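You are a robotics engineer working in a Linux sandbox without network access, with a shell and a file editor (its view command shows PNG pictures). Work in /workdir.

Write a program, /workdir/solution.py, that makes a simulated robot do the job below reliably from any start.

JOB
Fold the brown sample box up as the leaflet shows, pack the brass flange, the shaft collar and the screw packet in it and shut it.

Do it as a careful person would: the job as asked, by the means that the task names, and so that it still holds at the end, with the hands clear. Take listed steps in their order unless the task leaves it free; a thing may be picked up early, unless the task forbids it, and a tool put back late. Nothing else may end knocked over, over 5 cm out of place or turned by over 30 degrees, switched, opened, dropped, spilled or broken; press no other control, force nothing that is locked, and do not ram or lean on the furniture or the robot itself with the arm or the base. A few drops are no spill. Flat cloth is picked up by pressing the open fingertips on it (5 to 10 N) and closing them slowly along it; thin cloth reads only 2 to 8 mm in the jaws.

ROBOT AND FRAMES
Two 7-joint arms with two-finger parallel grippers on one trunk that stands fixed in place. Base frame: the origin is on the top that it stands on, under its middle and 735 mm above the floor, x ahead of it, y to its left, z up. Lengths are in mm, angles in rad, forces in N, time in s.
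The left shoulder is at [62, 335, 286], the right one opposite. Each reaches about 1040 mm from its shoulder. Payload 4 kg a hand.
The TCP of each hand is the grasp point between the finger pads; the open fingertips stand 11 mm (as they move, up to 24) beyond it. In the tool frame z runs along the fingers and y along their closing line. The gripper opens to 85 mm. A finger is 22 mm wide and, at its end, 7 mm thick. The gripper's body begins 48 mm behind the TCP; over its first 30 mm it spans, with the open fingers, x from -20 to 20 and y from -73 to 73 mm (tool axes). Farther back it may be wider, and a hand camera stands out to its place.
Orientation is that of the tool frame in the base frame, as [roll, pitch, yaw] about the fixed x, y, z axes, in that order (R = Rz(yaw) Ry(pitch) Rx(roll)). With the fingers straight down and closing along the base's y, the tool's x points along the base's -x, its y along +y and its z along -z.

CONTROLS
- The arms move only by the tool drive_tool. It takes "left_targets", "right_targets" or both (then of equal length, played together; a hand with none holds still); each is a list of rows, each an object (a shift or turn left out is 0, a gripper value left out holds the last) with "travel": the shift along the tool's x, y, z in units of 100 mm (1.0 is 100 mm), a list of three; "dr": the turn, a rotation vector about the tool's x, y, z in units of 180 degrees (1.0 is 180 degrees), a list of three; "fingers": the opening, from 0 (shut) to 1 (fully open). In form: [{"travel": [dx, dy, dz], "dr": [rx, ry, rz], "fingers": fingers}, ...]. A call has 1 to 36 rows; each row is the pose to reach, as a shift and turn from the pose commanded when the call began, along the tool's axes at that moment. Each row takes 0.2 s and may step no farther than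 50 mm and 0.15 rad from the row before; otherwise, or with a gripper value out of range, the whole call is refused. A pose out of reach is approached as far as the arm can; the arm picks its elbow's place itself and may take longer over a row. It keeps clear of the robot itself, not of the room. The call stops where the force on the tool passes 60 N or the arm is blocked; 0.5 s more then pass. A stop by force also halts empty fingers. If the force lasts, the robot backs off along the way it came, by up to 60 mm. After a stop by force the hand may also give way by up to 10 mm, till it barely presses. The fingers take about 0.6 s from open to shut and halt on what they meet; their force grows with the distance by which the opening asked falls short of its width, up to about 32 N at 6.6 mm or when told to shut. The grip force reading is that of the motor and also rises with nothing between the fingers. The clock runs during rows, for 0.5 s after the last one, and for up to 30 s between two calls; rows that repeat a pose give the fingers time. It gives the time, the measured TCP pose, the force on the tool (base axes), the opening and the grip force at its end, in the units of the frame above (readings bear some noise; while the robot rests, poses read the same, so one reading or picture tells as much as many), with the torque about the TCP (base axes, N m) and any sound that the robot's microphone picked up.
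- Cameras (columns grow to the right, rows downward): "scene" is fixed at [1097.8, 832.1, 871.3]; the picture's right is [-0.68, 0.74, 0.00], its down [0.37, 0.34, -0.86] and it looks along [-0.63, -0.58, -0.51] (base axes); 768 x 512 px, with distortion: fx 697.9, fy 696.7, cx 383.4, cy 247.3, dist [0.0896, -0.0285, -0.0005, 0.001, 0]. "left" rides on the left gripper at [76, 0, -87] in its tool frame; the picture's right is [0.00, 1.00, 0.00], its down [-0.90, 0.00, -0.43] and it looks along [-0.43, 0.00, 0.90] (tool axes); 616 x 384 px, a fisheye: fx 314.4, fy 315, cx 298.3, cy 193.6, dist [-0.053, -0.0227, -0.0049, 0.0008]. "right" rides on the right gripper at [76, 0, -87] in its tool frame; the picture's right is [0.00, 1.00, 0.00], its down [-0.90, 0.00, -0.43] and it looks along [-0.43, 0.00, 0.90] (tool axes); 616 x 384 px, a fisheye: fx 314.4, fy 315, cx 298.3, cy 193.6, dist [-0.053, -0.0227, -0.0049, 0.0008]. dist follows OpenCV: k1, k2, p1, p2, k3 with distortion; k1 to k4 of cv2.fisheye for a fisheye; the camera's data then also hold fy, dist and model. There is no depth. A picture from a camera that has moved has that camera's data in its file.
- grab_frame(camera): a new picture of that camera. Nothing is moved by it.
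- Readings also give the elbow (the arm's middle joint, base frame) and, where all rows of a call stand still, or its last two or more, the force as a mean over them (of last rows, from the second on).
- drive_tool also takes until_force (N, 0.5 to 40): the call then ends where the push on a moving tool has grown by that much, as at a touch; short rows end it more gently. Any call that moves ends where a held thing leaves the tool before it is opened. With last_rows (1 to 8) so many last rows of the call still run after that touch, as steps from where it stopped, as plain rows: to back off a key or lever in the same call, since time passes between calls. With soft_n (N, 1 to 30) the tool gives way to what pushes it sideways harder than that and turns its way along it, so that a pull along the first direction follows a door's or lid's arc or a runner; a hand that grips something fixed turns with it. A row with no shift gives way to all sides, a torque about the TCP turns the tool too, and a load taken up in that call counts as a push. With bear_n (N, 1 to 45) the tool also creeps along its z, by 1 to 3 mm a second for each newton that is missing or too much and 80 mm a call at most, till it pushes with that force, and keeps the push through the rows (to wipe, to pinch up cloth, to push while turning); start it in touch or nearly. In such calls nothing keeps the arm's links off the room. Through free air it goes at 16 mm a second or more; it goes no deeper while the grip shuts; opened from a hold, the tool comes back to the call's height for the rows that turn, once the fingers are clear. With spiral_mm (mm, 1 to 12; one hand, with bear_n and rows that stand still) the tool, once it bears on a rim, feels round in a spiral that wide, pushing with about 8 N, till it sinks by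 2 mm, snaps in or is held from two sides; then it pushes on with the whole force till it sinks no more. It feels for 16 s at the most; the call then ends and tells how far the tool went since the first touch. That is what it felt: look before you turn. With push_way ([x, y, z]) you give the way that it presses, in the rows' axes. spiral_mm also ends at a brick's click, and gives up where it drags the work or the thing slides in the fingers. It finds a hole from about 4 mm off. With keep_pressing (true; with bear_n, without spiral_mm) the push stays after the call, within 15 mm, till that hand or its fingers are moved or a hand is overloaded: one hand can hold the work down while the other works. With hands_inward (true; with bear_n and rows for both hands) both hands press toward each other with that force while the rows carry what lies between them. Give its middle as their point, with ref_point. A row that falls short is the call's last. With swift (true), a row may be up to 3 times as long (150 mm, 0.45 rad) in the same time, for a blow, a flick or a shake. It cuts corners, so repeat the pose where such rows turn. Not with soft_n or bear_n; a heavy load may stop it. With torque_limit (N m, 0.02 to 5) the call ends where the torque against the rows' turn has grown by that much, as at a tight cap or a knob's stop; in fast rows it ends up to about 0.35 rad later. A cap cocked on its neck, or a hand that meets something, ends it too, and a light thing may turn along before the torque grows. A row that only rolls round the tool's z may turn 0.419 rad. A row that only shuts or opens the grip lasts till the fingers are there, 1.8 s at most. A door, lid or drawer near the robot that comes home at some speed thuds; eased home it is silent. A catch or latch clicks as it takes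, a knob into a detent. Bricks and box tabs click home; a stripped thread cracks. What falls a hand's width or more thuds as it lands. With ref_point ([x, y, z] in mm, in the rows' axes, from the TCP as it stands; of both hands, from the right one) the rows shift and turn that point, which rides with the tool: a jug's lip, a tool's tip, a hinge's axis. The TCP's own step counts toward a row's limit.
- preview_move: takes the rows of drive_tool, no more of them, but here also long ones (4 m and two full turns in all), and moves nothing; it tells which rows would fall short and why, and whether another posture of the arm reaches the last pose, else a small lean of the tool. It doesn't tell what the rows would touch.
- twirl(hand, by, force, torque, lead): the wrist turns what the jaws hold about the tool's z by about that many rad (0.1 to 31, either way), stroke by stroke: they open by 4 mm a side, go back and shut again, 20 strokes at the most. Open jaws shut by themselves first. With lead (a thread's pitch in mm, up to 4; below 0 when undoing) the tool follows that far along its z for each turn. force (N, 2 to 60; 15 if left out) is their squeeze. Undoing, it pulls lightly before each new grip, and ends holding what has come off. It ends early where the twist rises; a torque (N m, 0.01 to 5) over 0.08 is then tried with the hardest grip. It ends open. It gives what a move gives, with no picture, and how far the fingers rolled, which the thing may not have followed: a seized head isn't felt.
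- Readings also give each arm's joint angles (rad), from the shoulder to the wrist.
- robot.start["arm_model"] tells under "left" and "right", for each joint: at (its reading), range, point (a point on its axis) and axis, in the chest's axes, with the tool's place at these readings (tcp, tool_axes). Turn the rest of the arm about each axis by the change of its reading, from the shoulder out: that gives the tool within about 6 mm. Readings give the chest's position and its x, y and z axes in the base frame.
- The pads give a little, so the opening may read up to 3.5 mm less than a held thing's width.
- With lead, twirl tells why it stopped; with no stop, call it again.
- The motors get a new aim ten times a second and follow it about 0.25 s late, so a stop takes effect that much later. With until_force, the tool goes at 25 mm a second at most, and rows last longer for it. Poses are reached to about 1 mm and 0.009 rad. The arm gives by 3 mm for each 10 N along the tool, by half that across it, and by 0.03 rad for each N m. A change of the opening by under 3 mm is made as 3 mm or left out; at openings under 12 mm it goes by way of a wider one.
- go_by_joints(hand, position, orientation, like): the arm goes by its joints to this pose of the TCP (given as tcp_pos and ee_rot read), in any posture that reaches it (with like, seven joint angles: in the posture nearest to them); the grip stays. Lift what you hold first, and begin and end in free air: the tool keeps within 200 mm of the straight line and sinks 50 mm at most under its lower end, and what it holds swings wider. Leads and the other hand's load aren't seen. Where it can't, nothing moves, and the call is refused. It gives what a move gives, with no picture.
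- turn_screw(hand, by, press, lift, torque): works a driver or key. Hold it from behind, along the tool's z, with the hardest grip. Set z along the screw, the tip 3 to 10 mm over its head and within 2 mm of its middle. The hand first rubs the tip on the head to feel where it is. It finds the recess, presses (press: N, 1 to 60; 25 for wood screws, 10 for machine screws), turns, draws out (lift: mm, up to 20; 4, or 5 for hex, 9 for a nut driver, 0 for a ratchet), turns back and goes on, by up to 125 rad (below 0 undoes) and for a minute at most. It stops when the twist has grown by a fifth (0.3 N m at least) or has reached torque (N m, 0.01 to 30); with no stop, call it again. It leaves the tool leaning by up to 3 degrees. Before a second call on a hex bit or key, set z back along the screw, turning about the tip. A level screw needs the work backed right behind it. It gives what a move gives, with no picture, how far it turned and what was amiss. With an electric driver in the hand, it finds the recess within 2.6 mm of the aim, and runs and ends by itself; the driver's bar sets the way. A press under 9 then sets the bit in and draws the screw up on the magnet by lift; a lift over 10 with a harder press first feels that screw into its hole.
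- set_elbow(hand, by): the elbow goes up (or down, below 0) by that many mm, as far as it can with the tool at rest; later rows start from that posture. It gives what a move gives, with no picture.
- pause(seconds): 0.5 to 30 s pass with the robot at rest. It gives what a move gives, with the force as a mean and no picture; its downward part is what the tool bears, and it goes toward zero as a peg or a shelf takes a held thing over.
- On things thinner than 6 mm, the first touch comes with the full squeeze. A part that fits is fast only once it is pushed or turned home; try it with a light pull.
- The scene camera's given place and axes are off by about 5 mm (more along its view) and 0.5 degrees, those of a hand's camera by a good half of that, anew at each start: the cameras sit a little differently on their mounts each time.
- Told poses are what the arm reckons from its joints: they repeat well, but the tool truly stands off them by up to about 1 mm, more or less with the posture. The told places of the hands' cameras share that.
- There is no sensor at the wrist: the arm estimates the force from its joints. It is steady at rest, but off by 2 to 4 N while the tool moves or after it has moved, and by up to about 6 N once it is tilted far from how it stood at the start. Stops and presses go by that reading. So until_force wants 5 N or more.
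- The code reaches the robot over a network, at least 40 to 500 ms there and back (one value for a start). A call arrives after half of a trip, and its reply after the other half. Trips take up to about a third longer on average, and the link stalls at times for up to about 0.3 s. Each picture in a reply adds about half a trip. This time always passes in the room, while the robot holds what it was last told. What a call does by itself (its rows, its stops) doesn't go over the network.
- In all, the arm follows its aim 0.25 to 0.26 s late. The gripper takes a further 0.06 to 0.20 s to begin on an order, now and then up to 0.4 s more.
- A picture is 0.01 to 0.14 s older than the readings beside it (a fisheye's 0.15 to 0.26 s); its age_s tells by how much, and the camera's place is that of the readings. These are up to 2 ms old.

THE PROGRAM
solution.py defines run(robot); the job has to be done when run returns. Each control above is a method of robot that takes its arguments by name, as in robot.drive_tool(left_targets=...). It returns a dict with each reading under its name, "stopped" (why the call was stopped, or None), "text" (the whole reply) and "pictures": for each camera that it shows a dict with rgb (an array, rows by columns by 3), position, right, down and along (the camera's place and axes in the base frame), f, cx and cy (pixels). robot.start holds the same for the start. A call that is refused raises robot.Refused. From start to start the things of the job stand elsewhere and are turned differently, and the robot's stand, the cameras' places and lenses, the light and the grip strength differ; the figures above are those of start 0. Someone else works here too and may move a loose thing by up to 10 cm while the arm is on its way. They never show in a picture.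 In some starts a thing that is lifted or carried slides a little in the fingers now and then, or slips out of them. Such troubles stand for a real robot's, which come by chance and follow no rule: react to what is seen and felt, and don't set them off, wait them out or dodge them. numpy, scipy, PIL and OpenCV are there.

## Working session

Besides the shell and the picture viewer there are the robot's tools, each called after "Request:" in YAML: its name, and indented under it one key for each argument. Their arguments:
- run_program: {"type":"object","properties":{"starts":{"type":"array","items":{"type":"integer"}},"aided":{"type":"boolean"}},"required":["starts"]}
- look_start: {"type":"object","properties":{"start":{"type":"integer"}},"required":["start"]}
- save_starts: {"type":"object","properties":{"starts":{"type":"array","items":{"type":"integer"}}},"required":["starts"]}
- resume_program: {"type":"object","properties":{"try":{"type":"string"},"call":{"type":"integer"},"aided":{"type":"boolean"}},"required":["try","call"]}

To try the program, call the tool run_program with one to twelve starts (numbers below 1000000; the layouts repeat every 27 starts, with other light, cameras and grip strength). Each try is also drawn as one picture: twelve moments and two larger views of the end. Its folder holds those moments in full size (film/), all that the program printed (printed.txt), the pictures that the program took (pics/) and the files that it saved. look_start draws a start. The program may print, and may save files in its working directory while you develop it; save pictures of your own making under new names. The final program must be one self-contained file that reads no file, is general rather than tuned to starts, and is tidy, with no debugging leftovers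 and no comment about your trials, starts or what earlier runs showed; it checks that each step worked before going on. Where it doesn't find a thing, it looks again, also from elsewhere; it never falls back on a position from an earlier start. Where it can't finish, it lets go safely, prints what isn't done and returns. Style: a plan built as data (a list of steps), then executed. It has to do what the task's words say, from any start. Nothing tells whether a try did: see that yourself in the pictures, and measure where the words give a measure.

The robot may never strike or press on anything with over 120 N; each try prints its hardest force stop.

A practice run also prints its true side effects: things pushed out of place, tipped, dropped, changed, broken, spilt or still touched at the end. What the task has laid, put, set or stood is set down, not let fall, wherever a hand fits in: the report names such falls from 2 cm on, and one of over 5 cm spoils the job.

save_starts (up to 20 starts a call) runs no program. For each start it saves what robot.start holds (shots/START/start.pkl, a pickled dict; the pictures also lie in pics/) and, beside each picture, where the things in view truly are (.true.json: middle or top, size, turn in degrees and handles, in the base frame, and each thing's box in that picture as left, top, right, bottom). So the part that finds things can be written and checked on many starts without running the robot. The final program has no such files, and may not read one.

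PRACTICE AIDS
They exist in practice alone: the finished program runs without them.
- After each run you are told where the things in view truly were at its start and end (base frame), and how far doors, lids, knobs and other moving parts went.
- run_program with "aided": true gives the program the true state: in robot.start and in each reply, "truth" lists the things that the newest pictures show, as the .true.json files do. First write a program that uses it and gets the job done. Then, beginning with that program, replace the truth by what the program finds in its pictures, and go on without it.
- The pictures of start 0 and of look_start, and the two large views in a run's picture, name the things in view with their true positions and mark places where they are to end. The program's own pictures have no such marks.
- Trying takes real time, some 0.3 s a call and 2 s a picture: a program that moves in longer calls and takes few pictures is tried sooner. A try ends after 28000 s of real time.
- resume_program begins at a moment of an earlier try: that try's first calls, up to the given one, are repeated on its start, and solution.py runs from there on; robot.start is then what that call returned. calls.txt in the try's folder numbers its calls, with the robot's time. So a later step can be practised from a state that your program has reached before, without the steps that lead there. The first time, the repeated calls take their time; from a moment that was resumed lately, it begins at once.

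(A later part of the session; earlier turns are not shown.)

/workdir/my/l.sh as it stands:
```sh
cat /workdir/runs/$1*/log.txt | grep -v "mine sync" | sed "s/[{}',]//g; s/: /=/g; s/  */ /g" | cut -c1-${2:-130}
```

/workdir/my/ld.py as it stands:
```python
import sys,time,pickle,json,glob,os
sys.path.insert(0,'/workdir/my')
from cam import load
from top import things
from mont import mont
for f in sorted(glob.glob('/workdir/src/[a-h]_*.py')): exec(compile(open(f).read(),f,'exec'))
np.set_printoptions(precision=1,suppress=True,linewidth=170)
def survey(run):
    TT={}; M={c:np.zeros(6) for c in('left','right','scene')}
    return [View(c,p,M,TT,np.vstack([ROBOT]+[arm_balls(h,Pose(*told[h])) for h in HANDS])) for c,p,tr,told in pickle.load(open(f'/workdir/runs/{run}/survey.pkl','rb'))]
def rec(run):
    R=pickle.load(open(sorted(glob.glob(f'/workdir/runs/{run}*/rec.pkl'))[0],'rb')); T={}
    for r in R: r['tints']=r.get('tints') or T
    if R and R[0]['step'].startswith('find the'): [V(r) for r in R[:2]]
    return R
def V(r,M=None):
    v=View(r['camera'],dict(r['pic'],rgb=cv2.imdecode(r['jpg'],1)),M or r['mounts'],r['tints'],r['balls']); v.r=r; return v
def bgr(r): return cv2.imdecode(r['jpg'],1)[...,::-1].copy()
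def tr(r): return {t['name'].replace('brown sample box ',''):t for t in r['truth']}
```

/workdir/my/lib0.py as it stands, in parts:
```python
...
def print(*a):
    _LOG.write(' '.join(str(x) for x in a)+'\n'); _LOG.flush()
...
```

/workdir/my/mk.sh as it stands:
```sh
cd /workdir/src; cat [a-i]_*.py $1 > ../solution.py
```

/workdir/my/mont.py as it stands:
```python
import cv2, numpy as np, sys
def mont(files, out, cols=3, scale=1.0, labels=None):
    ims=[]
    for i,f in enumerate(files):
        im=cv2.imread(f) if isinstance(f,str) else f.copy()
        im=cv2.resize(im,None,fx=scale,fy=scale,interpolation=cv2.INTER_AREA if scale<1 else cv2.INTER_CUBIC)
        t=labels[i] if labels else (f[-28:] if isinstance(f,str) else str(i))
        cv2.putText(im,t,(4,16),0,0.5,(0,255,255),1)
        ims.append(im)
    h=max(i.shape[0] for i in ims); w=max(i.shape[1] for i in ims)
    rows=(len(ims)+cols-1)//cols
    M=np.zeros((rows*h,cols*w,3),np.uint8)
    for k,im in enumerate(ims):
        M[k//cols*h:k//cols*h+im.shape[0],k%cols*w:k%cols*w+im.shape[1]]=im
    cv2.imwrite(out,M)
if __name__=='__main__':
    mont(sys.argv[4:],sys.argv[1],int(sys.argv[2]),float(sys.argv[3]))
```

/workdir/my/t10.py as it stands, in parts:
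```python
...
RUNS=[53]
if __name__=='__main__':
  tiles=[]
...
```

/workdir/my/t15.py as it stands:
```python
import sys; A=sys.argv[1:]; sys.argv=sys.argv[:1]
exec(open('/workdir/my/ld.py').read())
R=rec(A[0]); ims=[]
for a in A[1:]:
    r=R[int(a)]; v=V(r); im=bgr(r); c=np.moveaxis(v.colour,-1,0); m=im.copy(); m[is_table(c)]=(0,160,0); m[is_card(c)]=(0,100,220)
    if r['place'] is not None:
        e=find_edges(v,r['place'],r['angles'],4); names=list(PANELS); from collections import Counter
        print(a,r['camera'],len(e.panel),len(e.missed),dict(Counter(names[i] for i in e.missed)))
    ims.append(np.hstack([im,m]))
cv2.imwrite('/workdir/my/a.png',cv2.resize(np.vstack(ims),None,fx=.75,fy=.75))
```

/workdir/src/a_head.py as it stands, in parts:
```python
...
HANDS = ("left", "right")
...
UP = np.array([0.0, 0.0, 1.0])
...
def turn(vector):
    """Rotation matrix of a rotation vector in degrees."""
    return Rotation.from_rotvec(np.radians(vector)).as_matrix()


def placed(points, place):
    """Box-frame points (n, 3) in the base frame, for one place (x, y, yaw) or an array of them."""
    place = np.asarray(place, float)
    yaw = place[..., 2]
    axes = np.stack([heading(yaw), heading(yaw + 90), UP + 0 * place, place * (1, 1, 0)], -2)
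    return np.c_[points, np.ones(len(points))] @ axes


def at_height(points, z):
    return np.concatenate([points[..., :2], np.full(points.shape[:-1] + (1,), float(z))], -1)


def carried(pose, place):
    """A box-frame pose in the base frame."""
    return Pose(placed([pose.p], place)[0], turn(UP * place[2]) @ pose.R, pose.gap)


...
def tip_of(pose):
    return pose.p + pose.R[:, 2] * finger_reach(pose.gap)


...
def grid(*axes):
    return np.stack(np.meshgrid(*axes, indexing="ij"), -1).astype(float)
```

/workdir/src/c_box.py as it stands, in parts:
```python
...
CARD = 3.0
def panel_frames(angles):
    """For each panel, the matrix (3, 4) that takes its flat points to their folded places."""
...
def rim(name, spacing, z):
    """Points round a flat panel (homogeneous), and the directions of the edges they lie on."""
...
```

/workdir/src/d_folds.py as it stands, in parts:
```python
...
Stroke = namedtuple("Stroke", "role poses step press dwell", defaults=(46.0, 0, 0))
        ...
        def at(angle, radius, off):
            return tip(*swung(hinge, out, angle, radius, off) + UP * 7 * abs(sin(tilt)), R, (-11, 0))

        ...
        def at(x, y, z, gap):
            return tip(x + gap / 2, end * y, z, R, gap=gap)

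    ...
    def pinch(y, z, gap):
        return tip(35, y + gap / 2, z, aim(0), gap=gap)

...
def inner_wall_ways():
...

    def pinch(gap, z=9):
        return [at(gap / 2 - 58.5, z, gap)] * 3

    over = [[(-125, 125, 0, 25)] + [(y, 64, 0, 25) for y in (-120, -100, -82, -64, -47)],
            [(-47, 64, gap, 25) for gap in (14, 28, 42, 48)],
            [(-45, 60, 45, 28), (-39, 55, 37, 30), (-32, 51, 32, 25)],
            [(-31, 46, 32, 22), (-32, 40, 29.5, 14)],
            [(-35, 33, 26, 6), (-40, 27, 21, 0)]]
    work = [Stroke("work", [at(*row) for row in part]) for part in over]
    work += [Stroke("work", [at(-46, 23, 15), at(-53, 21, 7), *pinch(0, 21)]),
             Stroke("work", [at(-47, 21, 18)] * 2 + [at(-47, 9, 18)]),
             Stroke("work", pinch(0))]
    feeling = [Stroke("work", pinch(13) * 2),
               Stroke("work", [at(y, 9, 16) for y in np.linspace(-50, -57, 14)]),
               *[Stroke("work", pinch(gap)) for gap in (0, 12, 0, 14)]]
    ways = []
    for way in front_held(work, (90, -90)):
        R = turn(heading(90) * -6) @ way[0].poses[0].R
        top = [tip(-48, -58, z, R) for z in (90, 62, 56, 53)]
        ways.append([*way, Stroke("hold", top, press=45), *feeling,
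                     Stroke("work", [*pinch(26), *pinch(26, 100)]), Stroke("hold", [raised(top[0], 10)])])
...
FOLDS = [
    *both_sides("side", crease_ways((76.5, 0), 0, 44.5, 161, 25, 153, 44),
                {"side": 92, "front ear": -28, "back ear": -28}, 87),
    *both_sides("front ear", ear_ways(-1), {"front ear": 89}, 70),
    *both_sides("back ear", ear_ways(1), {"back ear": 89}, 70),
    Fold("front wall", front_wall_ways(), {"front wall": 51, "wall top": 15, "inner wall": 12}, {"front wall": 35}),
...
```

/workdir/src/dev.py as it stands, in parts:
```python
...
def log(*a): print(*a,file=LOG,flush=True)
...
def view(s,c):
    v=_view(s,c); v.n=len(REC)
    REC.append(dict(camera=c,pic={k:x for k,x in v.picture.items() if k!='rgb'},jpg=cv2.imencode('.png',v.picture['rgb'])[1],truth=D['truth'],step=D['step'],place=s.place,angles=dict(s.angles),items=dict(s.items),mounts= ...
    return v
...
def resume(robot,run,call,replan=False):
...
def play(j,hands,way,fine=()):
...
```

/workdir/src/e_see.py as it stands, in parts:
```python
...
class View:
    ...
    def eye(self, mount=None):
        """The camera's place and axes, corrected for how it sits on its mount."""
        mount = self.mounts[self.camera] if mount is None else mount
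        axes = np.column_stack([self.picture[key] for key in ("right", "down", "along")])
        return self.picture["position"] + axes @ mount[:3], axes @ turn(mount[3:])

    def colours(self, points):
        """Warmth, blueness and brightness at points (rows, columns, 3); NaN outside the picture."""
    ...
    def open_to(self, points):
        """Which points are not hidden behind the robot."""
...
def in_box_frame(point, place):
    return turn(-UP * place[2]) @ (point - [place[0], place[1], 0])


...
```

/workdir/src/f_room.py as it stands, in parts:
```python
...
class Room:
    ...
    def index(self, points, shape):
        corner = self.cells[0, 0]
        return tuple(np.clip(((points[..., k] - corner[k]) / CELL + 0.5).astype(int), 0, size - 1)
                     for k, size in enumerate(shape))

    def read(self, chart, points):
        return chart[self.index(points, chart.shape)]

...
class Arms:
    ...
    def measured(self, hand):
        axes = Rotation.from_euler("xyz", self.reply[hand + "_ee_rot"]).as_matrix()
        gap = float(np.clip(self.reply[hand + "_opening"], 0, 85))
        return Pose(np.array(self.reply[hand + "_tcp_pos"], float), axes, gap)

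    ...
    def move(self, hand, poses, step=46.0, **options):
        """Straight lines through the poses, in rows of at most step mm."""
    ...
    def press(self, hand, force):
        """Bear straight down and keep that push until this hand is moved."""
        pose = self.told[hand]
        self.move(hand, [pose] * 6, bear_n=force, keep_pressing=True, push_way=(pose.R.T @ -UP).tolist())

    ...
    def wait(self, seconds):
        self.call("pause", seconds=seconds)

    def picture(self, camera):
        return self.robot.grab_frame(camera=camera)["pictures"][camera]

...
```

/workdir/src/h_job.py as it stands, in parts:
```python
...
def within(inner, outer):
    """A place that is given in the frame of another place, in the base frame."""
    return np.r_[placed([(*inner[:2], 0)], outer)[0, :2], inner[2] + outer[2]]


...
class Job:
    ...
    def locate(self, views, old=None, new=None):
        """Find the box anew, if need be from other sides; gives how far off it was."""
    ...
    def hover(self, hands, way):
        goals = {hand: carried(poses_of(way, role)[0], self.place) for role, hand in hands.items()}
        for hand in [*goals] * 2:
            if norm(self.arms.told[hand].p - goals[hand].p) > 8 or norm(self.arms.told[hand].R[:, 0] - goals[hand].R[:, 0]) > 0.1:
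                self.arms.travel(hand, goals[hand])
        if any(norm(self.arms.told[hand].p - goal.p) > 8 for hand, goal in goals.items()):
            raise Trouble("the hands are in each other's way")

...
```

```bash
cd /workdir; sh my/l.sh 071_start43 150 | tail -22; echo; sh my/l.sh 071_start39 150 | grep -A12 "^pack the brass" | head -16;  sh my/l.sh 071_start45 150 | grep -A22 "^pack the brass" | head -24
```

```text
fold the inner wall [call 197 t=453 real=553]
 way 197 3 left margin 25
 loc 202 v53 [239.5 -40.6 169.5] err [0.5 1.4 0.5] moved 1.6 137/7/0.48
 HEARD 217 heard=click click
 loc 226 v56 [238.6 -39.6 168.5] err [ 0.6 -0.6 -0.5] moved 2.8 150/2/0.31 142/4/0.31
 true iw=85 wt=93 fw=89 rfe=89 lfe=89 rs=91 ls=91 rbe=87 lbe=86 
 mine rs=91 rfe=91 rbe=88 ls=92 lfe=86 lbe=89 fw=88 wt=89 iw=88 fmax 46
pack the brass flange [call 226 t=496 real=629]
 transfer 226 flange right lean 20 w 28 [ 222. -380.5 345. ] -> [275.4 -64.4 168.5]
 find 228 v57 flange [ 222. -380.5 0. ] err [ 2. -1.5] 
 TROUBLE 231 the brass flange is not rightly in the fingers
 loc 240 v59 [238.4 -39.5 168.6] err [ 0.4 -0.5 -0.4] moved 0.3 256/1/0.40
 find 242 v60 flange [ 224. -380.5 0. ] err [ 4. -1.5] 
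 find 245 v61 collar [ 18. -192. 0.] err [ 1. -1.] 
 find 246 v62 packet [170.7 331.1 102.5] err [-0.3 -4.9] -0.4711923599243164
pack the brass flange [call 246 t=531 real=670]
 transfer 246 flange right lean 20 w 28 [ 224. -380.5 345. ] -> [275.2 -64.3 168.6]
 find 248 v63 flange [ 222. -380.5 0. ] err [ 2. -1.5] 
 TROUBLE 255 the box has been moved
 HEARD 257 heard=thud thud
 loc 266 v66 [238.5 -39.4 168.6] err [ 0.5 -0.4 -0.4] moved 0.2 235/0/0.40
 loc 291 v76 [238.5 -39.3 168.6] err [ 0.5 -0.3 -0.4] moved 0.1 255/0/0.41

pack the brass flange [call 257 t=586 real=755]
 transfer 257 flange left lean 0 w 28 [326. 182. 60.] -> [292.8 -92.1 160.1]
 find 259 v65 flange [326. 182. 0.] err [-1. 0.] 
 TROUBLE 267 the box has been moved
 STOP 269 drive_tool stopped in row 6 (left hand)=the force on the tool changed by as much as was asked; the c
 loc 284 v70 [131.3 -38.8 183.6] err [ 0.3 -0.8 0.6] moved 143.5 19/137/7.67 132/1/0.43
 find 288 v72 flange [229.5 -42.7 0. ] err [-1.5 -2.7] 
 find 290 v73 collar [219.6 179.7 0. ] err [-1.4 -0.3] 
 loc 315 v83 [132. -37.3 183.3] err [1. 0.7 0.3] moved 1.9 198/0/0.45
 find 319 v85 flange [229.5 -42.7 0. ] err [-1.5 -2.7] 
 find 321 v86 collar [219.6 179.7 0. ] err [-1.4 -0.3] 
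 loc 348 v96 [132. -37.5 183.1] err [1. 0.5 0.1] moved 0.5 175/1/0.44
 find 353 v98 flange [231.5 -42.7 0. ] err [ 0.5 -2.7] 
pack the brass flange [call 295 t=656 real=839]
 transfer 295 flange left lean 0 w 28 [419.8 340.8 135. ] -> [211.6 71.2 18.8]
 find 298 v73 flange [419.8 340.8 0. ] err [-0.2 0.8] 
 TROUBLE 302 the brass flange is not rightly in the fingers
 loc 311 v75 [256.2 67.2 18.9] err [-0.8 0.2 -0.1] moved 1.2 370/0/0.28
 find 313 v76 flange [423.8 342.8 0. ] err [ 0.8 -0.2] 
 find 315 v77 collar [340. 384. 0.] err [-4. 4.] 
 find 320 v78 packet [ 197.2 -559.6 31. ] err [0.2 2.4] 0.9637565612792969
pack the brass flange [call 320 t=718 real=915]
 transfer 320 flange left lean 0 w 28 [423.8 342.8 135. ] -> [211.9 70. 18.9]
 find 323 v79 flange [421.8 342.8 0. ] err [-1.2 -0.2] 
 TROUBLE 331 the box has been moved
 STOP 332 drive_tool stopped in row 6 (left hand)=the force on the tool changed by as much as was asked; the c
 loc 349 v84 [198. 165.2 26.2] err [-1. 1.2 0.2] moved 115.5 14/268/8.60 213/0/0.30
 find 354 v86 flange [287.1 97.3 0. ] err [ 0.1 -0.7] 
 find 357 v87 collar [340. 382. 0.] err [-4. 2.] 
 find 361 v88 packet [ 197.3 -559.5 31. ] err [0.3 2.5] 0.9637546539306641
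pack the brass flange [call 361 t=814 real=1023]
 transfer 361 flange right lean 0 w 28 [287.1 97.3 120. ] -> [153.7 162.3 26.2]
 find 366 v89 flange [287.1 99.3 0. ] err [0.1 1.3] 
 find 379 v91 flange [155.7 160.3 0. ] err [ 2.7 -1.7] 
pack the shaft collar [call 379 t=859 real=1067]
 transfer 379 collar right lean 20 w 40 [340. 382. 255.] -> [228.1 199. 206.2]
 find 381 v92 collar [342. 382. 0.] err [-2. 2.] 
```

```bash
cd /workdir/runs; ls 071_start43; sed -n 228,233p 071_start43/calls.txt | cut -c1-220; sed -n 250,258p 071_start43/calls.txt | cut -c1-220; cd ../my; python t15.py 071_start43 57 64; python - <<'E'
import sys; sys.argv=sys.argv[:1]
exec(open('/workdir/my/ld.py').read())
R=rec('071_start43'); print(tr(R[57])['brass flange'])
E
```

```text
calls.txt
film
film.png
log.txt
pics
plan.pkl
printed.txt
rec.pkl
solution.py
states.pkl
228 502.8 s grab_frame
229 503.9 s drive_tool
230 505.7 s drive_tool
231 507.2 s drive_tool
232 508.1 s drive_tool
233 510.1 s drive_tool
250 538.4 s drive_tool
251 539.7 s drive_tool
252 540.7 s drive_tool
253 546.6 s drive_tool
254 547.8 s set_elbow
255 548.0 s grab_frame
256 550.1 s drive_tool
257 551.7 s drive_tool
258 553.4 s drive_tool
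57 right 73 0 {}
64 right 6 22 {'left side': 10, 'left lid wing': 12}
{'name': 'brass flange', 'centre': [220.0, -379.0, 9.0], 'size': [44.0, 44.0, 18.0], 'yaw': -171.0, 'tilt': 0, 'foot_top_z': [0.0, 18.0]}
```

View /workdir/my/a.png

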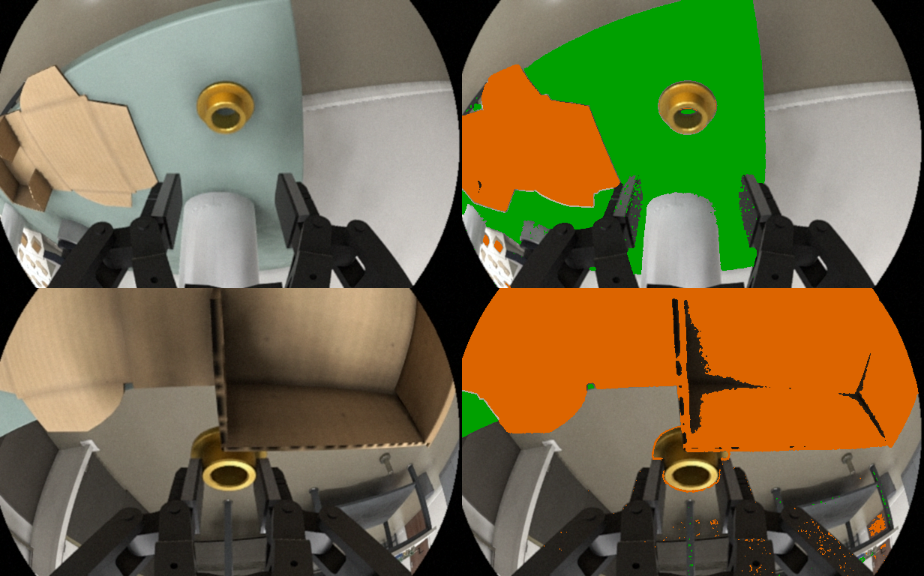

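```bash
cd /workdir; for s in 49 40 46 29; do echo "== $s"; sh my/l.sh 071_start$s 140 | awk '/^fold the front wall/{p=1} /^pack the/{p=0} p' | grep -v -E "^ (find|slide|transfer)" | sed -E 's/ (r|l)(fe|be|s)=[0-9-]+//g; s/\[[^]]*\] err//' | cut -c1-110 | head -${N:-34}; done 2>&1 | head -120
```

```text
== 49
fold the front wall [call 163 t=358 real=465]
 way 163 1 right margin 29
 loc 169 v46  [0.8 0.3 0.1] moved 0.9 200/0/0.31
 loc 183 v49  [ 0.7 -1. -0.4] moved 1.5 286/0/0.25 287/0/0.25
 true fw=51 wt=7 iw=16 
 mine fw=51 wt=14 iw=11 fmax 32
fold the inner wall [call 183 t=416 real=541]
 way 183 1 right margin 28
 loc 187 v51  [ 1.1 -1.9 -0.4] moved 0.9 275/0/0.26
 STOP 195 drive_tool stopped in row 2 (right hand)=the held thing left the tool; the commanded pose is now the
 loc 212 v54  [ 0.9 -0.7 -0.1] moved 7.9 144/24/0.34 240/2/0.30
 true fw=52 wt=49 iw=55 
 mine fw=52 wt=60 iw=42 fmax 45
 TROUBLE 212 the front wall stands at 52 degrees only
 loc 220 v56  [ 0.8 -0.5 -0.2] moved 0.4 369/0/0.22
fold the inner wall [call 235 t=504 real=681]
 way 235 1 right margin 21
 loc 239 v68  [ 0.9 -1.5 -0.3] moved 1.0 245/2/0.27
 HEARD 254 heard=click click
 loc 263 v71  [ 0.2 -0.9 0.1] moved 1.7 225/2/0.24 224/1/0.24
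 true fw=89 wt=95 iw=85 
 mine fw=91 wt=92 iw=88 fmax 43
== 40
fold the front wall [call 183 t=412 real=515]
 way 183 1 right margin 44
 loc 189 v54  [-1.1 -0.7 -0.4] moved 2.6 128/30/0.32
 TROUBLE 192 the box has been moved
 loc 199 v57  [-0. -1.6 -0.6] moved 1.2 290/2/0.20
fold the front wall [call 205 t=450 real=557]
 way 205 1 right margin 44
 SHORT 207 right hand out of reach approached as far as the arm can=row 18 (row 18=joint 4 at its end (1 is at
 JOINTS 207 right [0.44 -0.32 -0.29 2.53 -0.28 1.01 0.52]
 SHORT 208 right hand out of reach approached as far as the arm can=row 1 (row 1=joint 4 at its end (1 is at t
 JOINTS 208 right [0.44 -0.32 -0.3 2.53 -0.27 1.01 0.51]
 SHORT 209 right hand out of reach approached as far as the arm can=row 1 (row 1=the arm would meet the robots
 JOINTS 209 right [0.44 -0.32 -0.3 2.53 -0.27 1.01 0.51]
 loc 218 v64  [-0.3 -1.3 -0.5] moved 0.5 123/35/0.38 293/0/0.20
 loc 235 v67  [ 0.3 -1.3 -0.2] moved 1.0 244/7/0.26 245/7/0.26
 true iw=17 wt=7 fw=51 
 mine fw=50 wt=14 iw=12 fmax 31
fold the inner wall [call 235 t=530 real=686]
 way 235 1 right margin 29
 loc 240 v69  [ 0.6 -2.1 -0.2] moved 0.9 247/2/0.28
 loc 264 v72  [ 0.8 -1.5 -0.5] moved 2.7 127/45/0.33 195/0/0.30
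 true iw=41 wt=51 fw=52 
 mine fw=53 wt=49 iw=42 fmax 46
 TROUBLE 264 the front wall stands at 53 degrees only
 loc 273 v74  [ 0.9 -0.9 -0.4] moved 0.7 328/0/0.25
fold the inner wall [call 279 t=595 real=756]
 way 279 1 right margin 24
 loc 286 v79  [ 0.4 -1.9 -0.4] moved 1.1 222/4/0.28
 STOP 301 drive_tool stopped in row 1 (right hand)=the held thing left the tool; the commanded pose is now the
 STOP 303 drive_tool stopped in row 1 (right hand)=the held thing left the tool; the commanded pose is now the
 STOP 306 drive_tool stopped in row 1 (right hand)=the held thing left the tool; the commanded pose is now the
 STOP 309 drive_tool stopped in row 1 (right hand)=the held thing left the tool; the commanded pose is now the
 STOP 311 drive_tool stopped in row 1 (right hand)=the held thing left the tool; the commanded pose is now the
 loc 315 v82  [ 0.3 -2.1 -0.1] moved 4.1 131/55/0.30 178/0/0.29
== 46
fold the front wall [call 187 t=440 real=540]
 way 187 1 right margin 30
 loc 193 v50  [-2.8 -1.6 -0.5] moved 3.4 131/30/0.30
 TROUBLE 196 the box has been moved
 loc 203 v53  [-0.9 -0.9 -0.1] moved 2.3 292/2/0.24
fold the front wall [call 209 t=481 real=594]
 way 209 1 right margin 29
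 loc 213 v58  [-2.7 -1.5 -0.6] moved 2.3 130/32/0.28
 TROUBLE 216 the box has been moved
 loc 223 v61  [-0.2 -1.7 -0.3] moved 1.9 291/2/0.22
fold the front wall [call 229 t=516 real=643]
 way 229 1 right margin 28
 loc 234 v66  [-2.3 -2.2 -0.6] moved 2.2 129/30/0.28
 TROUBLE 237 the box has been moved
 loc 244 v69  [-0.8 -1.7 -0.4] moved 1.6 289/2/0.22
fold the front wall [call 250 t=553 real=690]
 way 250 1 right margin 29
 loc 259 v76  [-0.8 -1.1 -0.3] moved 0.5 125/32/0.29 292/2/0.22
 loc 276 v79  [-0.1 -2.6 -0.5] moved 2.6 245/8/0.25 244/8/0.25
 true wt=32 fw=49 
 mine fw=52 wt=16 iw=13 fmax 32
fold the inner wall [call 276 t=624 real=768]
 way 276 1 right margin 27
 loc 280 v81  [ 0.2 -3. -0.4] moved 0.6 227/9/0.29
 STOP 288 drive_tool stopped in row 2 (right hand)=the held thing left the tool; the commanded pose is now the
 loc 311 v86  [ 1.2 -2.2 -0.4] moved 15.7 99/93/0.38 154/65/0.32 219/45/0.41 320/1/0.30
 true iw=40 wt=56 fw=52 
 mine fw=52 wt=60 iw=34 fmax 46
 TROUBLE 311 the front wall stands at 53 degrees only
 loc 320 v88  [ 0.6 -2.2 -0.5] moved 0.7 335/2/0.28
fold the inner wall [call 326 t=710 real=879]
 way 326 1 right margin 9
 loc 330 v93  [ 0.3 -3.2 -0.5] moved 1.0 209/1/0.27
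 loc 354 v96  [-0.2 -1.7 -0.2] moved 6.6 140/47/0.33 219/1/0.30
== 29
fold the front wall [call 203 t=526 real=626]
 way 203 4 left margin 11
 loc 208 v51  [-0. -1. 0.] moved 1.3 191/1/0.25
 loc 222 v54  [-0.1 -0.2 -0.4] moved 1.4 264/0/0.23 264/0/0.23
 true fw=51 iw=23 
 mine fw=51 wt=14 iw=11 fmax 32
fold the inner wall [call 222 t=582 real=729]
 way 222 3 left margin 12
 loc 226 v56  [-0.6 0.3 -0.4] moved 0.7 233/3/0.26
 HEARD 241 heard=click click
 STOP 247 drive_tool stopped in row 6 (right hand)=the force on the tool passed its limit at 60 N (the reading
 TROUBLE 247 the left hand was stopped=stopped in row 6 (right hand)=the force on the tool passed its
```

```bash
cd /workdir; grep -h -A1 "^fold the inner" runs/064*/log.txt | grep way; cd my; cat > ov.py <<'E'
import sys; A=sys.argv[1:]; sys.argv=sys.argv[:1]
exec(open('/workdir/my/ld.py').read())
def proj(v,P):
    pos,ax=v.eye(); x,y,z=((P-pos)@ax).T; o=np.hypot(x,y)+1e-9; a=np.arctan2(o,z); k=v.picture['dist']; s=a*np.polyval([*k[::-1],1],a**2)
    return np.c_[v.picture['cx']+v.picture['f']*s*x/o,v.picture['cy']+v.picture['fy']*s*y/o],a<1.1
def overlay(r,true=False,place=None,angles=None):
    v=V(r); im=cv2.resize(bgr(r),None,fx=1.5,fy=1.5); T=tr(r); b=T.get('brown sample box')
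    place=place if place is not None else np.r_[b['centre'][:2],b['yaw']] if true and b else r['place']
    ang=angles or ({**r['angles'],**{n:t['now'] for n,t in T.items() if 'now' in t}} if true else r['angles'])
    for n,F in panel_frames(ang).items():
        for z in (0,CARD):
            p,ok=proj(v,placed(rim(n,2.5,z)[0]@F.T,place))
            for q in p[ok]:
                u,w=((q+.5)*1.5-.5).round().astype(int)
                if 0<=u<im.shape[1] and 0<=w<im.shape[0]: im[w,u]=(255,0,0) if z else (0,0,255)
    return im
if __name__=='__main__':
    R=rec(A[0]); ims=[]
    for a in A[1:]:
        r=R[int(a.rstrip('t'))]; im=overlay(r,a.endswith('t')); cv2.putText(im,a+r['camera'][0],(8,24),0,.8,(0,255,255),2); ims.append(im)
    if len(ims)%2 and len(ims)>1: ims.append(0*ims[0])
    cv2.imwrite('/workdir/my/a.png',np.vstack([np.hstack(ims[i:i+2]) for i in range(0,len(ims),2)]))
E
python t15.py 071_start46 49 50 51; python ov.py 071_start46 49t 50t 80t 81t; grep "  cal" ../runs/071*/log.txt | cut -c9-200
```

```text
  way 232 3 left margin 25
  way 187 3 left margin 28
  way 218 3 left margin 27
  way 196 3 left margin 21
49 left 76 9 {'front wall': 7, 'lid': 1, 'left front ear': 1}
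50 right 43 1 {'left tab': 1}
51 right 47 25 {'front wall': 15, 'wall top': 2, 'inner wall': 8}
071_start27/log.txt:  cal [169.5 -11.2 121.9] err [ 0.5  0.8 -0.1]  248/10/0.27 56/0/1.06 71/0/0.72 109/1/0.49 155/0/0.36 1005/1/0.24 [1.68, 1.87, -1.49, -0.28, 0.19, 0.09] [-0.48, 1.22, -3.73
071_start29/log.txt:  cal [ 139.7   99.3 -108. ] err [-0.3 -0.7 -0. ]  288/89/0.21 127/0/0.51 61/7/0.97 233/0/0.26 207/0/0.30 1441/11/0.22 [3.97, 1.23, -2.67, -0.1, 0.26, 0.02] [1.22, 1.52, 0.
071_start39/log.txt:  cal [  56.8 -186.6  -88. ] err [-0.2 -0.6  0. ]  177/25/0.26 30/0/2.68 0/6/100.00 117/3/0.58 0/10/100.00 524/27/0.45 [-0.23, -0.93, 2.99, 0.09, 0.28, -0.08] [0.38, 0.04, 
071_start40/log.txt:  cal [193.5  43.6  74.5] err [ 0.5 -0.4 -0.5]  368/1/0.21 128/3/0.47 68/1/0.90 215/0/0.28 185/2/0.34 1308/6/0.21 [4.54, -2.35, -0.94, -0.1, 0.37, -0.16] [-1.79, -1.79, -0.
071_start43/log.txt:  cal [148.8 122.4  90.7] err [-0.2  0.4 -0.3]  338/1/0.21 96/2/0.66 37/0/1.75 205/0/0.38 109/0/0.57 1110/4/0.28 [-1.53, 0.13, 0.27, -0.12, 0.14, -0.15] [-2.12, -0.32, 1.02
071_start45/log.txt:  cal [165.2 -30.9 -94.1] err [-1.8  1.1 -0.1]  332/108/0.22 123/2/0.62 55/6/1.01 192/0/0.42 254/1/0.26 1418/4/0.17 [0.58, 0.65, 6.27, 0.03, 0.02, -0.44] [-3.36, 2.16, 4.1,
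071_start46/log.txt:  cal [  82.3 -190.1   94.9] err [ 0.3 -0.1 -0.1]  258/61/0.24 12/0/14.91 107/1/0.56 76/1/0.57 202/0/0.29 1063/0/0.23 [-2.05, -2.67, 7.64, 0.02, -0.12, 0.18] [-0.27, -0.75,
071_start49/log.txt:  cal [132.3 -32.4 -96.7] err [ 0.3 -0.4  0.3]  379/100/0.16 114/0/0.61 74/8/0.76 199/0/0.31 244/1/0.28 1428/12/0.19 [1.66, -1.57, -0.52, -0.32, 0.27, -0.47] [-2.22, -0.8, 
```

View /workdir/my/a.png

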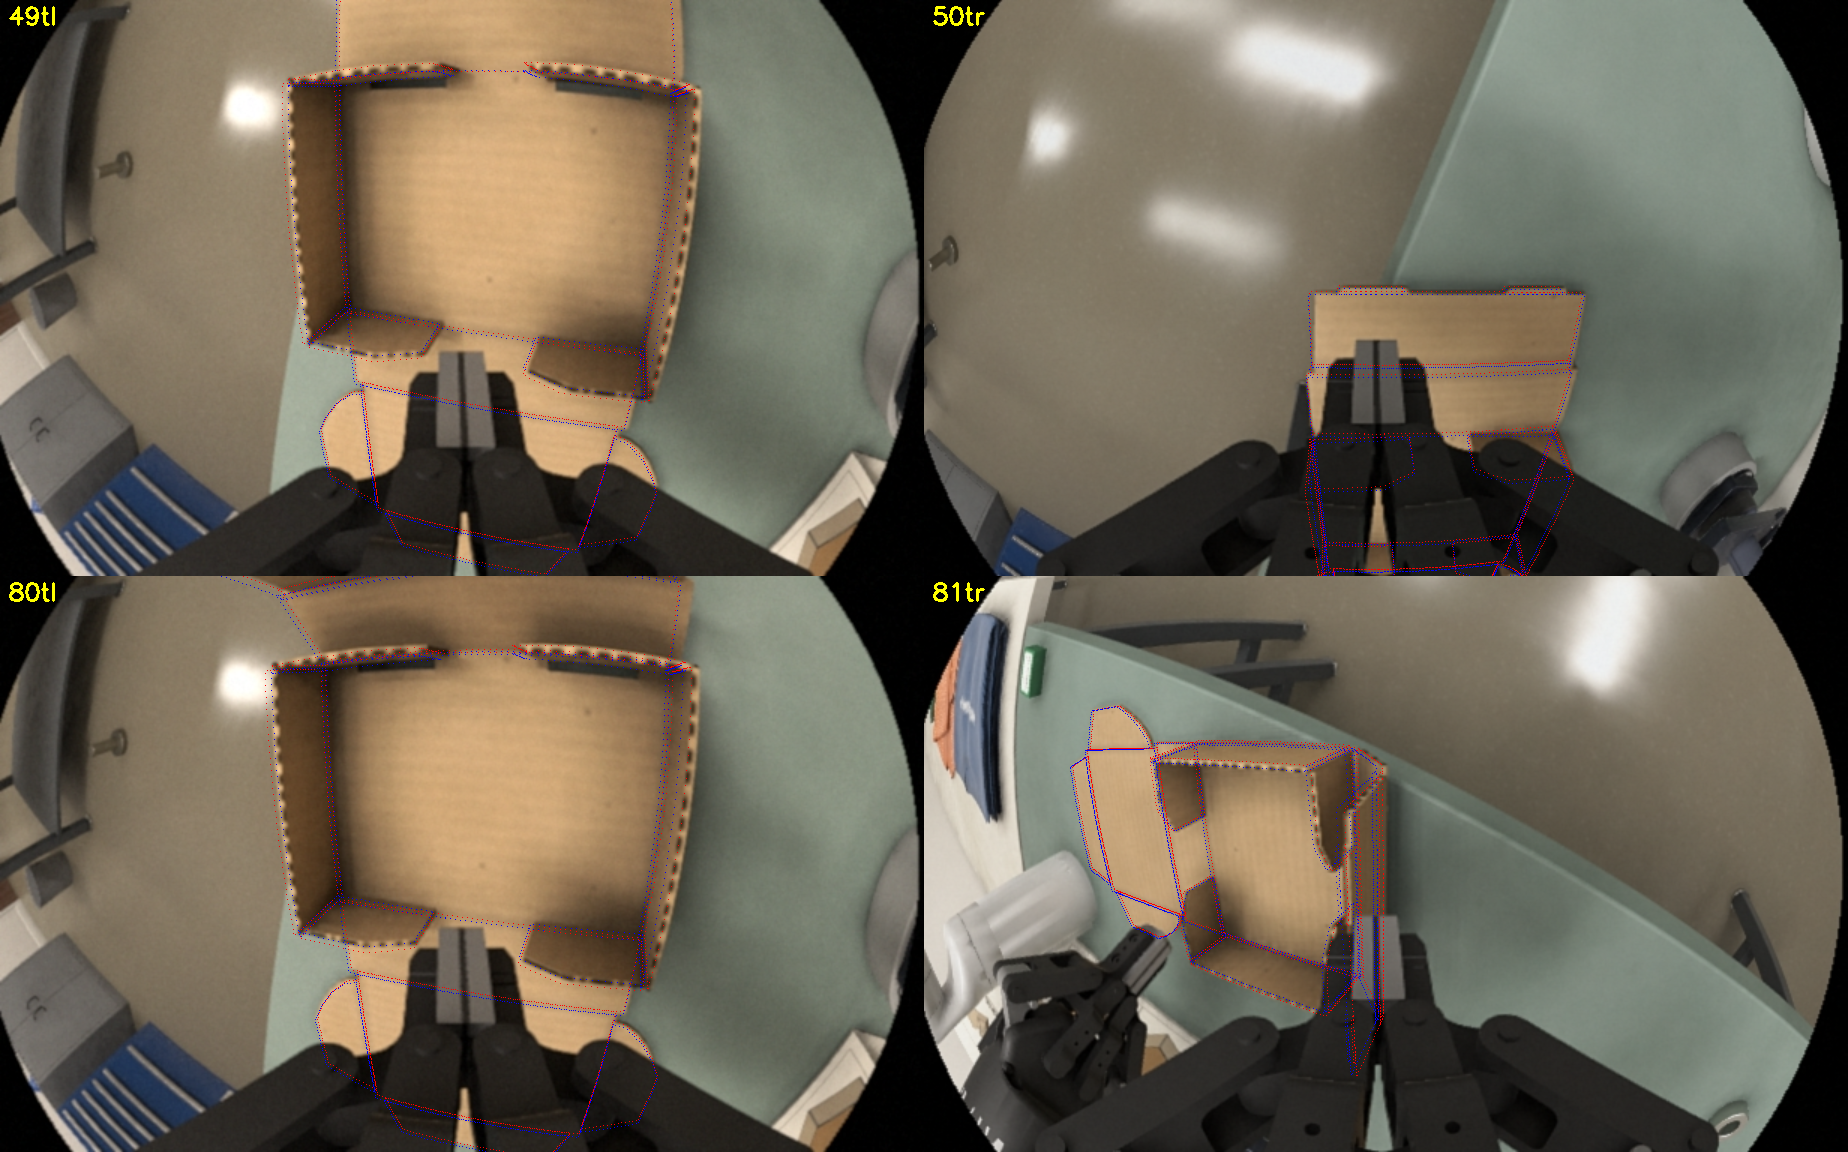

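```bash
cd /workdir; cat > src/x1.py <<'E'
@saving
def run(robot):
    j,i=resume(robot,'071_start40',235)
    ways=FOLDS[7].ways; way=ways[1]; hands={'work':'right','hold':'left'}; j.hover(hands,way)
    j.locate([j.view(h) for h in HANDS]); j.hover(hands,way)
    play(j,hands,way,fine=(3,4,5,6,7))
E
sh my/mk.sh "dev.py x1.py"
```

```text
(no output)
```

Request:
resume_program:
  try: "071_start40"
  call: 235
  aided: true

```text
start 40: the program ran to its end; ended at 582 s after 64 calls; force stops 0; side effects: none; picture: runs/072_start40/film.png
truly, at the start (base frame, mm): brown sample box middle [193.0, 44.0, 2.0], turned 75.0 degrees; brass flange middle [202.0, -171.0, 9.0], turned -125.0 degrees; brown sample box inside top [191.0, 44.0, 3.0], turned 75.0 degrees; shaft collar middle [33.0, -203.0, 9.0], turned 30.0 degrees; screw packet middle [210.0, 239.0, 9.0], turned 148.0 degrees; brown sample box right front ear middle [303.0, 116.0, 2.0], turned to -0.0 degrees (shut 90.0, open 0.0); brown sample box right side middle [219.0, 139.0, 2.0], turned to -0.0 degrees (shut 90.0, open 0.0); brown sample box inner wall middle [324.0, 8.0, 2.0], turned to -0.0 degrees (shut 90.0, open 0.0); brown sample box wall top middle [299.0, 15.0, 2.0], turned to -0.0 degrees (shut 90.0, open 0.0); brown sample box front wall middle [274.0, 21.0, 2.0], turned to -0.0 degrees (shut 90.0, open 0.0); brown sample box left front ear middle [250.0, -75.0, 2.0], turned to -0.0 degrees (shut 90.0, open 0.0); brown sample box right back ear middle [138.0, 161.0, 2.0], turned to 0.0 degrees (shut 90.0, open 0.0); brown sample box left side middle [167.0, -52.0, 2.0], turned to -0.0 degrees (shut 90.0, open 0.0); brown sample box back wall middle [112.0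, 66.0, 2.0], turned to -0.0 degrees (shut 90.0, open 0.0); brown sample box right lid wing middle [56.0, 173.0, 2.0], turned to 0.0 degrees (shut 90.0, open 0.0)
truly, at the end (base frame, mm): brown sample box middle [264.0, 41.0, 2.0], turned 20.0 degrees; brass flange middle [202.0, -171.0, 9.0], turned -125.0 degrees; brown sample box inside top [263.0, 42.0, 3.0], turned 20.0 degrees; shaft collar middle [33.0, -203.0, 9.0], turned 30.0 degrees; screw packet middle [300.0, 439.0, 9.0], turned 120.0 degrees; brown sample box wall top middle [284.0, -14.0, 46.0], turned to 95.1 degrees (shut 90.0, open 0.0); brown sample box front wall middle [285.0, -17.0, 24.0], turned to 89.4 degrees (shut 90.0, open 0.0); brown sample box inner wall middle [283.0, -11.0, 24.0], turned to 85.4 degrees (shut 90.0, open 0.0); brown sample box left side middle [193.0, 15.0, 24.0], turned to 91.4 degrees (shut 90.0, open 0.0); brown sample box right side middle [336.0, 67.0, 24.0], turned to 89.9 degrees (shut 90.0, open 0.0); brown sample box left back ear middle [196.0, 80.0, 23.0], turned to 87.3 degrees (shut 90.0, open 0.0); brown sample box right back ear middle [292.0, 114.0, 24.0], turned to 87.5 degrees (shut 90.0, open 0.0); brown sample box back wall middle [235.0, 120.0, 2.0], turned to 0.0 degrees (shut 90.0, open 0.0); brown sample box left lid wing middle [124.0, 167.0, 2.0], turned to 0.7 degrees (shut 90.0, open 0.0); brown sample box lid middle [209.0, 194.0, 2.0], turned to 0.1 degrees (shut 90.0, open 0.0); brown sample box right lid wing middle [291.0, 227.0, 2.0], turned to 0.2 degrees (shut 90.0, open 0.0)
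truly, parts that move: brown sample box right front ear turns from 90 (shut) to 0 (open) degrees: -0 at the start, -48.4 to 168 on the way, 89.6 at the end; brown sample box right side turns from 90 (shut) to 0 (open) degrees: -0 at the start, -0 to 151.5 on the way, 89.9 at the end; brown sample box inner wall turns from 90 (shut) to 0 (open) degrees: -0 at the start, -2.7 to 110.7 on the way, 85.4 at the end; brown sample box wall top turns from 90 (shut) to 0 (open) degrees: -0 at the start, -0 to 95.8 on the way, 95.1 at the end; brown sample box front wall turns from 90 (shut) to 0 (open) degrees: -0 at the start, -0 to 90.6 on the way, 89.4 at the end; brown sample box left front ear turns from 90 (shut) to 0 (open) degrees: -0 at the start, -51.3 to 167 on the way, 89.6 at the end; brown sample box right back ear turns from 90 (shut) to 0 (open) degrees: 0 at the start, -48.4 to 164.9 on the way, 87.5 at the end; brown sample box left side turns from 90 (shut) to 0 (open) degrees: -0 at the start, -0 to 152.3 on the way, 91.4 at the end
```

```bash
cd /workdir; sh my/l.sh 072 130
```

```text
 loc 240 v1 [263.5 40.7 19.8] err [ 0.5 -2.3 -0.2] moved 1.0 243/1/0.28
 pressed [-11.9 26.4 3.1] [-1.4 0.2 31.0] 
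#244 s1w v2 [ 50 -48 64] F [-1 -3 3] o0 rfe=90 rs=90 iw=33 wt=15 fw=91 rbe=88 lfe=90 ls=92 lbe=87 llw=1 |=[263 43 20]
#246 s2w v3 [ 51 -69 56] F [0 1 5] o48 iw=36 wt=14 fw=90
#248 s3w v4 [ 51 -65 51] F [-1 0 6] o46 iw=43 wt=18 fw=91
#250 s3w v5 [ 51 -56 48] F [-1 -2 8] o38 iw=54 wt=24
#252 s3w v6 [ 51 -47 46] F [-1 -3 6] o33 iw=58 wt=34
#254 s4w v7 [ 51 -46 43] F [-2 -3 7] o34 iw=59 wt=44
#256 s4w v8 [ 52 -46 38] F [ 0 -1 5] o30 iw=58 wt=55
#258 s5w v9 [ 51 -47 34] F [ 0 -1 6] o26 iw=62 wt=66 fw=90
#260 s5w v10 [ 52 -50 29] F [-1 0 6] o22 iw=72 wt=74
#262 s6w v11 [ 52 -54 27] F [-1 0 11] o14 iw=90 wt=76
#264 s6w v12 [ 52 -55 27] F [-2 2 14] o14 iw=93 fw=89
#266 s6w v13 [ 52 -55 27] F [-2 5 13] o13 iw=94
#268 s6w v14 [ 52 -55 27] F [-2 5 13] o13 
#270 s6w v15 [ 52 -55 27] F [-2 5 13] o13 wt=75
#272 s7w v16 [ 51 -55 22] F [-1 2 3] o19 iw=92 wt=73 fw=88
#274 s7w v17 [ 51 -55 22] F [-1 2 3] o19 
#276 s7w v18 [ 51 -55 10] F [0 4 5] o19 iw=94 wt=75 fw=89
#278 s8w v19 [ 51 -57 10] F [-1 4 3] o9 iw=111 wt=69 fw=90
#280 s9h v20 [-13 26 89] F [ 0 0 -1] o0 wt=70 |=[264 41 20]
 HEARD 282 heard=click click
 pressed [-47.7 -58.8 48.8] [-2.9 7.0 43.9] rfe=90 rs=90 iw=100 wt=81 fw=90 rbe=88 lfe=90 ls=92 lbe=87 llw=1
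#285 s11w v22 [ 51 -59 9] F [ 0 -2 1] o14 iw=84 wt=96 bw=-1
#287 s12w v23 [ 51 -64 10] F [-1 3 0] o18 |=[264 40 20]
#289 s13w v24 [ 51 -59 9] F [ 0 -3 0] o10 iw=85 wt=95 |=[264 41 20]
#291 s14w v25 [ 51 -60 9] F [ 0 -3 0] o12 wt=96 ls=91 |=[264 40 20]
#293 s15w v26 [ 51 -59 10] F [ 0 -2 0] o10 wt=95 |=[264 41 20]
#295 s16w v27 [ 51 -59 10] F [ 1 -2 0] o15 wt=96 |=[264 40 20]
#297 s17w v28 [ 51 -59 101] F [ 1 -1 -1] o26 
#299 s18h v29 [-47 -58 79] F [-2 0 -1] o0 wt=95 fw=89 bw=0 |=[264 41 20]
```

```bash
cd /workdir; python - <<'E'
s=open('src/d_folds.py').read()
old=s[s.index("            [(-35, 33, 26, 6), (-40, 27, 21, 0)]]"):s.index("    feeling = [")]
new='''            [(-34, 33, 27, 6), (-36, 26, 26, 0), (-36, 18, 26, 0), (-36, 10, 26, 0)],
            [(-42, 10.5, 20, 0), (-48, 12, 14, 0), (-53, 13, 9, 0)]]
    work = [Stroke("work", [at(*row) for row in part]) for part in over] + [Stroke("work", pinch(0, 13))]
'''
s=s.replace(old,new)
open('src/d_folds.py','w').write(s)
open('src/dev.py','a').write('''
def quick(j,hands,way,off=(0,0),see=()):
    A=j.arms; place=within((*off,0),j.place)
    for n,st in enumerate(way):
        h=hands[st.role]
        try: A.move(h,[carried(p,place) for p in st.poses],st.step)
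        except Trouble as e: log('TROUBLE',str(e)[:60])
        if st.press: A.press(h,st.press)
        F=turn(-UP*j.place[2])@A.reply[h+'_wrist_force']; o=A.reply[h+'_opening']; t=in_box_frame(tip_of(A.measured(h)),place)
        if n in see: j.view(hands['work'])
        log(f"s{n}{st.role[0]}",t.round().astype(int),'F',F.round().astype(int),f'o{o:.0f}',' '.join(w for w in ang().split() if w[:2] in SHOW) if n in see else '')
        if st.dwell: A.wait(st.dwell)
SHOW=('fw','wt','iw')
''')
open('src/x1.py','w').write('''
@saving
def run(robot):
    j,i=resume(robot,'071_start40',235)
    ways=FOLDS[7].ways; way=ways[1]; hands={'work':'right','hold':'left'}; j.hover(hands,way)
    j.locate([j.view(h) for h in HANDS]); j.hover(hands,way)
    quick(j,hands,way,(0,-2),see=(7,9,16))
''')
E
sh my/mk.sh "dev.py x1.py"; cd my; python - <<'E'
import sys; sys.argv=sys.argv[:1]
exec(open('/workdir/my/ld.py').read())
print(len(FOLDS[7].ways))
# colour statistics of floor and card
for run in ('071_start46','071_start40','071_start43','071_start27','064_start7','064_start23','064_start24','064_start13'):
    R=rec(run); fl=[];cd=[]
    for r in R[8:60:4]:
        v=V(r); P=at_height(grid(np.arange(430,600,10),np.arange(-300,300,10)),0); c=v.colours(P); ok=v.open_to(P)&np.isfinite(c[0])&(c[2]>-1.5); fl.append(c[:,ok].T)
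        P=placed(at_height(grid(np.arange(-40,41,10),np.arange(120,210,10)),3).reshape(-1,3),r['place'])[None]; c=v.colours(P); ok=v.open_to(P)&np.isfinite(c[0])&(c[2]>-1.5); cd.append(c[:,ok].T)
    f=lambda a:' '.join('%.2f..%.2f'%tuple(np.percentile(np.vstack(a)[:,k],(10,90))) for k in range(3))
    print(run,'floor',f(fl),'| card',f(cd))
E
```

```text
4
071_start46 floor 0.15..0.18 -0.10..-0.05 -0.97..0.00 | card 0.26..0.27 -0.24..-0.19 -0.18..0.25
071_start40 floor 0.15..0.18 -0.10..-0.05 -0.91..0.01 | card 0.25..0.27 -0.23..-0.20 -0.10..0.21
071_start43 floor 0.14..0.18 -0.09..-0.02 -0.78..-0.02 | card 0.25..0.27 -0.23..-0.19 -0.08..0.22
071_start27 floor 0.15..0.18 -0.09..-0.06 -0.24..-0.02 | card 0.26..0.28 -0.22..-0.18 -0.05..0.23
064_start7 floor 0.13..0.17 -0.10..-0.03 -0.80..-0.01 | card 0.24..0.27 -0.22..-0.19 -0.16..0.18
064_start23 floor 0.12..0.16 -0.09..0.00 -0.84..-0.02 | card 0.24..0.27 -0.22..-0.19 -0.18..0.09
064_start24 floor 0.14..0.18 -0.09..-0.03 -0.55..-0.00 | card 0.26..0.29 -0.23..-0.20 -0.19..0.24
064_start13 floor 0.14..0.18 -0.10..-0.03 -0.68..0.01 | card 0.26..0.27 -0.24..-0.19 -0.15..0.17
```

Request:
resume_program:
  try: "071_start40"
  call: 235
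  aided: true

```text
start 40: the program ran to its end; ended at 568 s after 28 calls; force stops 0; side effects: none; picture: runs/073_start40/film.png
truly, at the start (base frame, mm): brown sample box middle [193.0, 44.0, 2.0], turned 75.0 degrees; brass flange middle [202.0, -171.0, 9.0], turned -125.0 degrees; brown sample box inside top [191.0, 44.0, 3.0], turned 75.0 degrees; shaft collar middle [33.0, -203.0, 9.0], turned 30.0 degrees; screw packet middle [210.0, 239.0, 9.0], turned 148.0 degrees; brown sample box right front ear middle [303.0, 116.0, 2.0], turned to -0.0 degrees (shut 90.0, open 0.0); brown sample box right side middle [219.0, 139.0, 2.0], turned to -0.0 degrees (shut 90.0, open 0.0); brown sample box inner wall middle [324.0, 8.0, 2.0], turned to -0.0 degrees (shut 90.0, open 0.0); brown sample box wall top middle [299.0, 15.0, 2.0], turned to -0.0 degrees (shut 90.0, open 0.0); brown sample box front wall middle [274.0, 21.0, 2.0], turned to -0.0 degrees (shut 90.0, open 0.0); brown sample box left front ear middle [250.0, -75.0, 2.0], turned to -0.0 degrees (shut 90.0, open 0.0); brown sample box right back ear middle [138.0, 161.0, 2.0], turned to 0.0 degrees (shut 90.0, open 0.0); brown sample box left side middle [167.0, -52.0, 2.0], turned to -0.0 degrees (shut 90.0, open 0.0); brown sample box back wall middle [112.0, 66.0, 2.0], turned to -0.0 degrees (shut 90.0, open 0.0); brown sample box right lid wing middle [56.0, 173.0, 2.0], turned to 0.0 degrees (shut 90.0, open 0.0)
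truly, at the end (base frame, mm): brown sample box middle [265.0, 40.0, 2.0], turned 20.0 degrees; brass flange middle [202.0, -171.0, 9.0], turned -125.0 degrees; brown sample box inside top [265.0, 41.0, 3.0], turned 20.0 degrees; shaft collar middle [33.0, -203.0, 9.0], turned 30.0 degrees; screw packet middle [300.0, 439.0, 9.0], turned 120.0 degrees; brown sample box left front ear middle [240.0, -31.0, 23.0], turned to 89.6 degrees (shut 90.0, open 0.0); brown sample box wall top middle [285.0, -15.0, 46.0], turned to 95.2 degrees (shut 90.0, open 0.0); brown sample box front wall middle [286.0, -18.0, 24.0], turned to 89.4 degrees (shut 90.0, open 0.0); brown sample box inner wall middle [284.0, -12.0, 24.0], turned to 85.3 degrees (shut 90.0, open 0.0); brown sample box left side middle [194.0, 14.0, 24.0], turned to 91.5 degrees (shut 90.0, open 0.0); brown sample box right front ear middle [330.0, 1.0, 24.0], turned to 89.6 degrees (shut 90.0, open 0.0); brown sample box right side middle [337.0, 65.0, 24.0], turned to 90.0 degrees (shut 90.0, open 0.0); brown sample box left back ear middle [198.0, 79.0, 23.0], turned to 87.3 degrees (shut 90.0, open 0.0); brown sample box right back ear middle [293.0, 113.0, 24.0], turned to 87.4 degrees (shut 90.0, open 0.0); brown sample box back wall middle [237.0, 119.0, 2.0], turned to 0.0 degrees (shut 90.0, open 0.0); brown sample box left lid wing middle [126.0, 166.0, 2.0], turned to 0.7 degrees (shut 90.0, open 0.0)
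truly, parts that move: brown sample box right front ear turns from 90 (shut) to 0 (open) degrees: -0 at the start, -0 to 90.4 on the way, 89.6 at the end; brown sample box right side turns from 90 (shut) to 0 (open) degrees: -0 at the start, -0 to 90.1 on the way, 90 at the end; brown sample box inner wall turns from 90 (shut) to 0 (open) degrees: -0 at the start, -0 to 109.6 on the way, 85.3 at the end; brown sample box wall top turns from 90 (shut) to 0 (open) degrees: -0 at the start, -0 to 97.1 on the way, 95.2 at the end; brown sample box front wall turns from 90 (shut) to 0 (open) degrees: -0 at the start, -0 to 90.6 on the way, 89.4 at the end; brown sample box left front ear turns from 90 (shut) to 0 (open) degrees: -0 at the start, -0 to 90.5 on the way, 89.6 at the end; brown sample box right back ear turns from 90 (shut) to 0 (open) degrees: 0 at the start, 0 to 87.5 on the way, 87.4 at the end; brown sample box left side turns from 90 (shut) to 0 (open) degrees: -0 at the start, -0 to 91.6 on the way, 91.5 at the end
```

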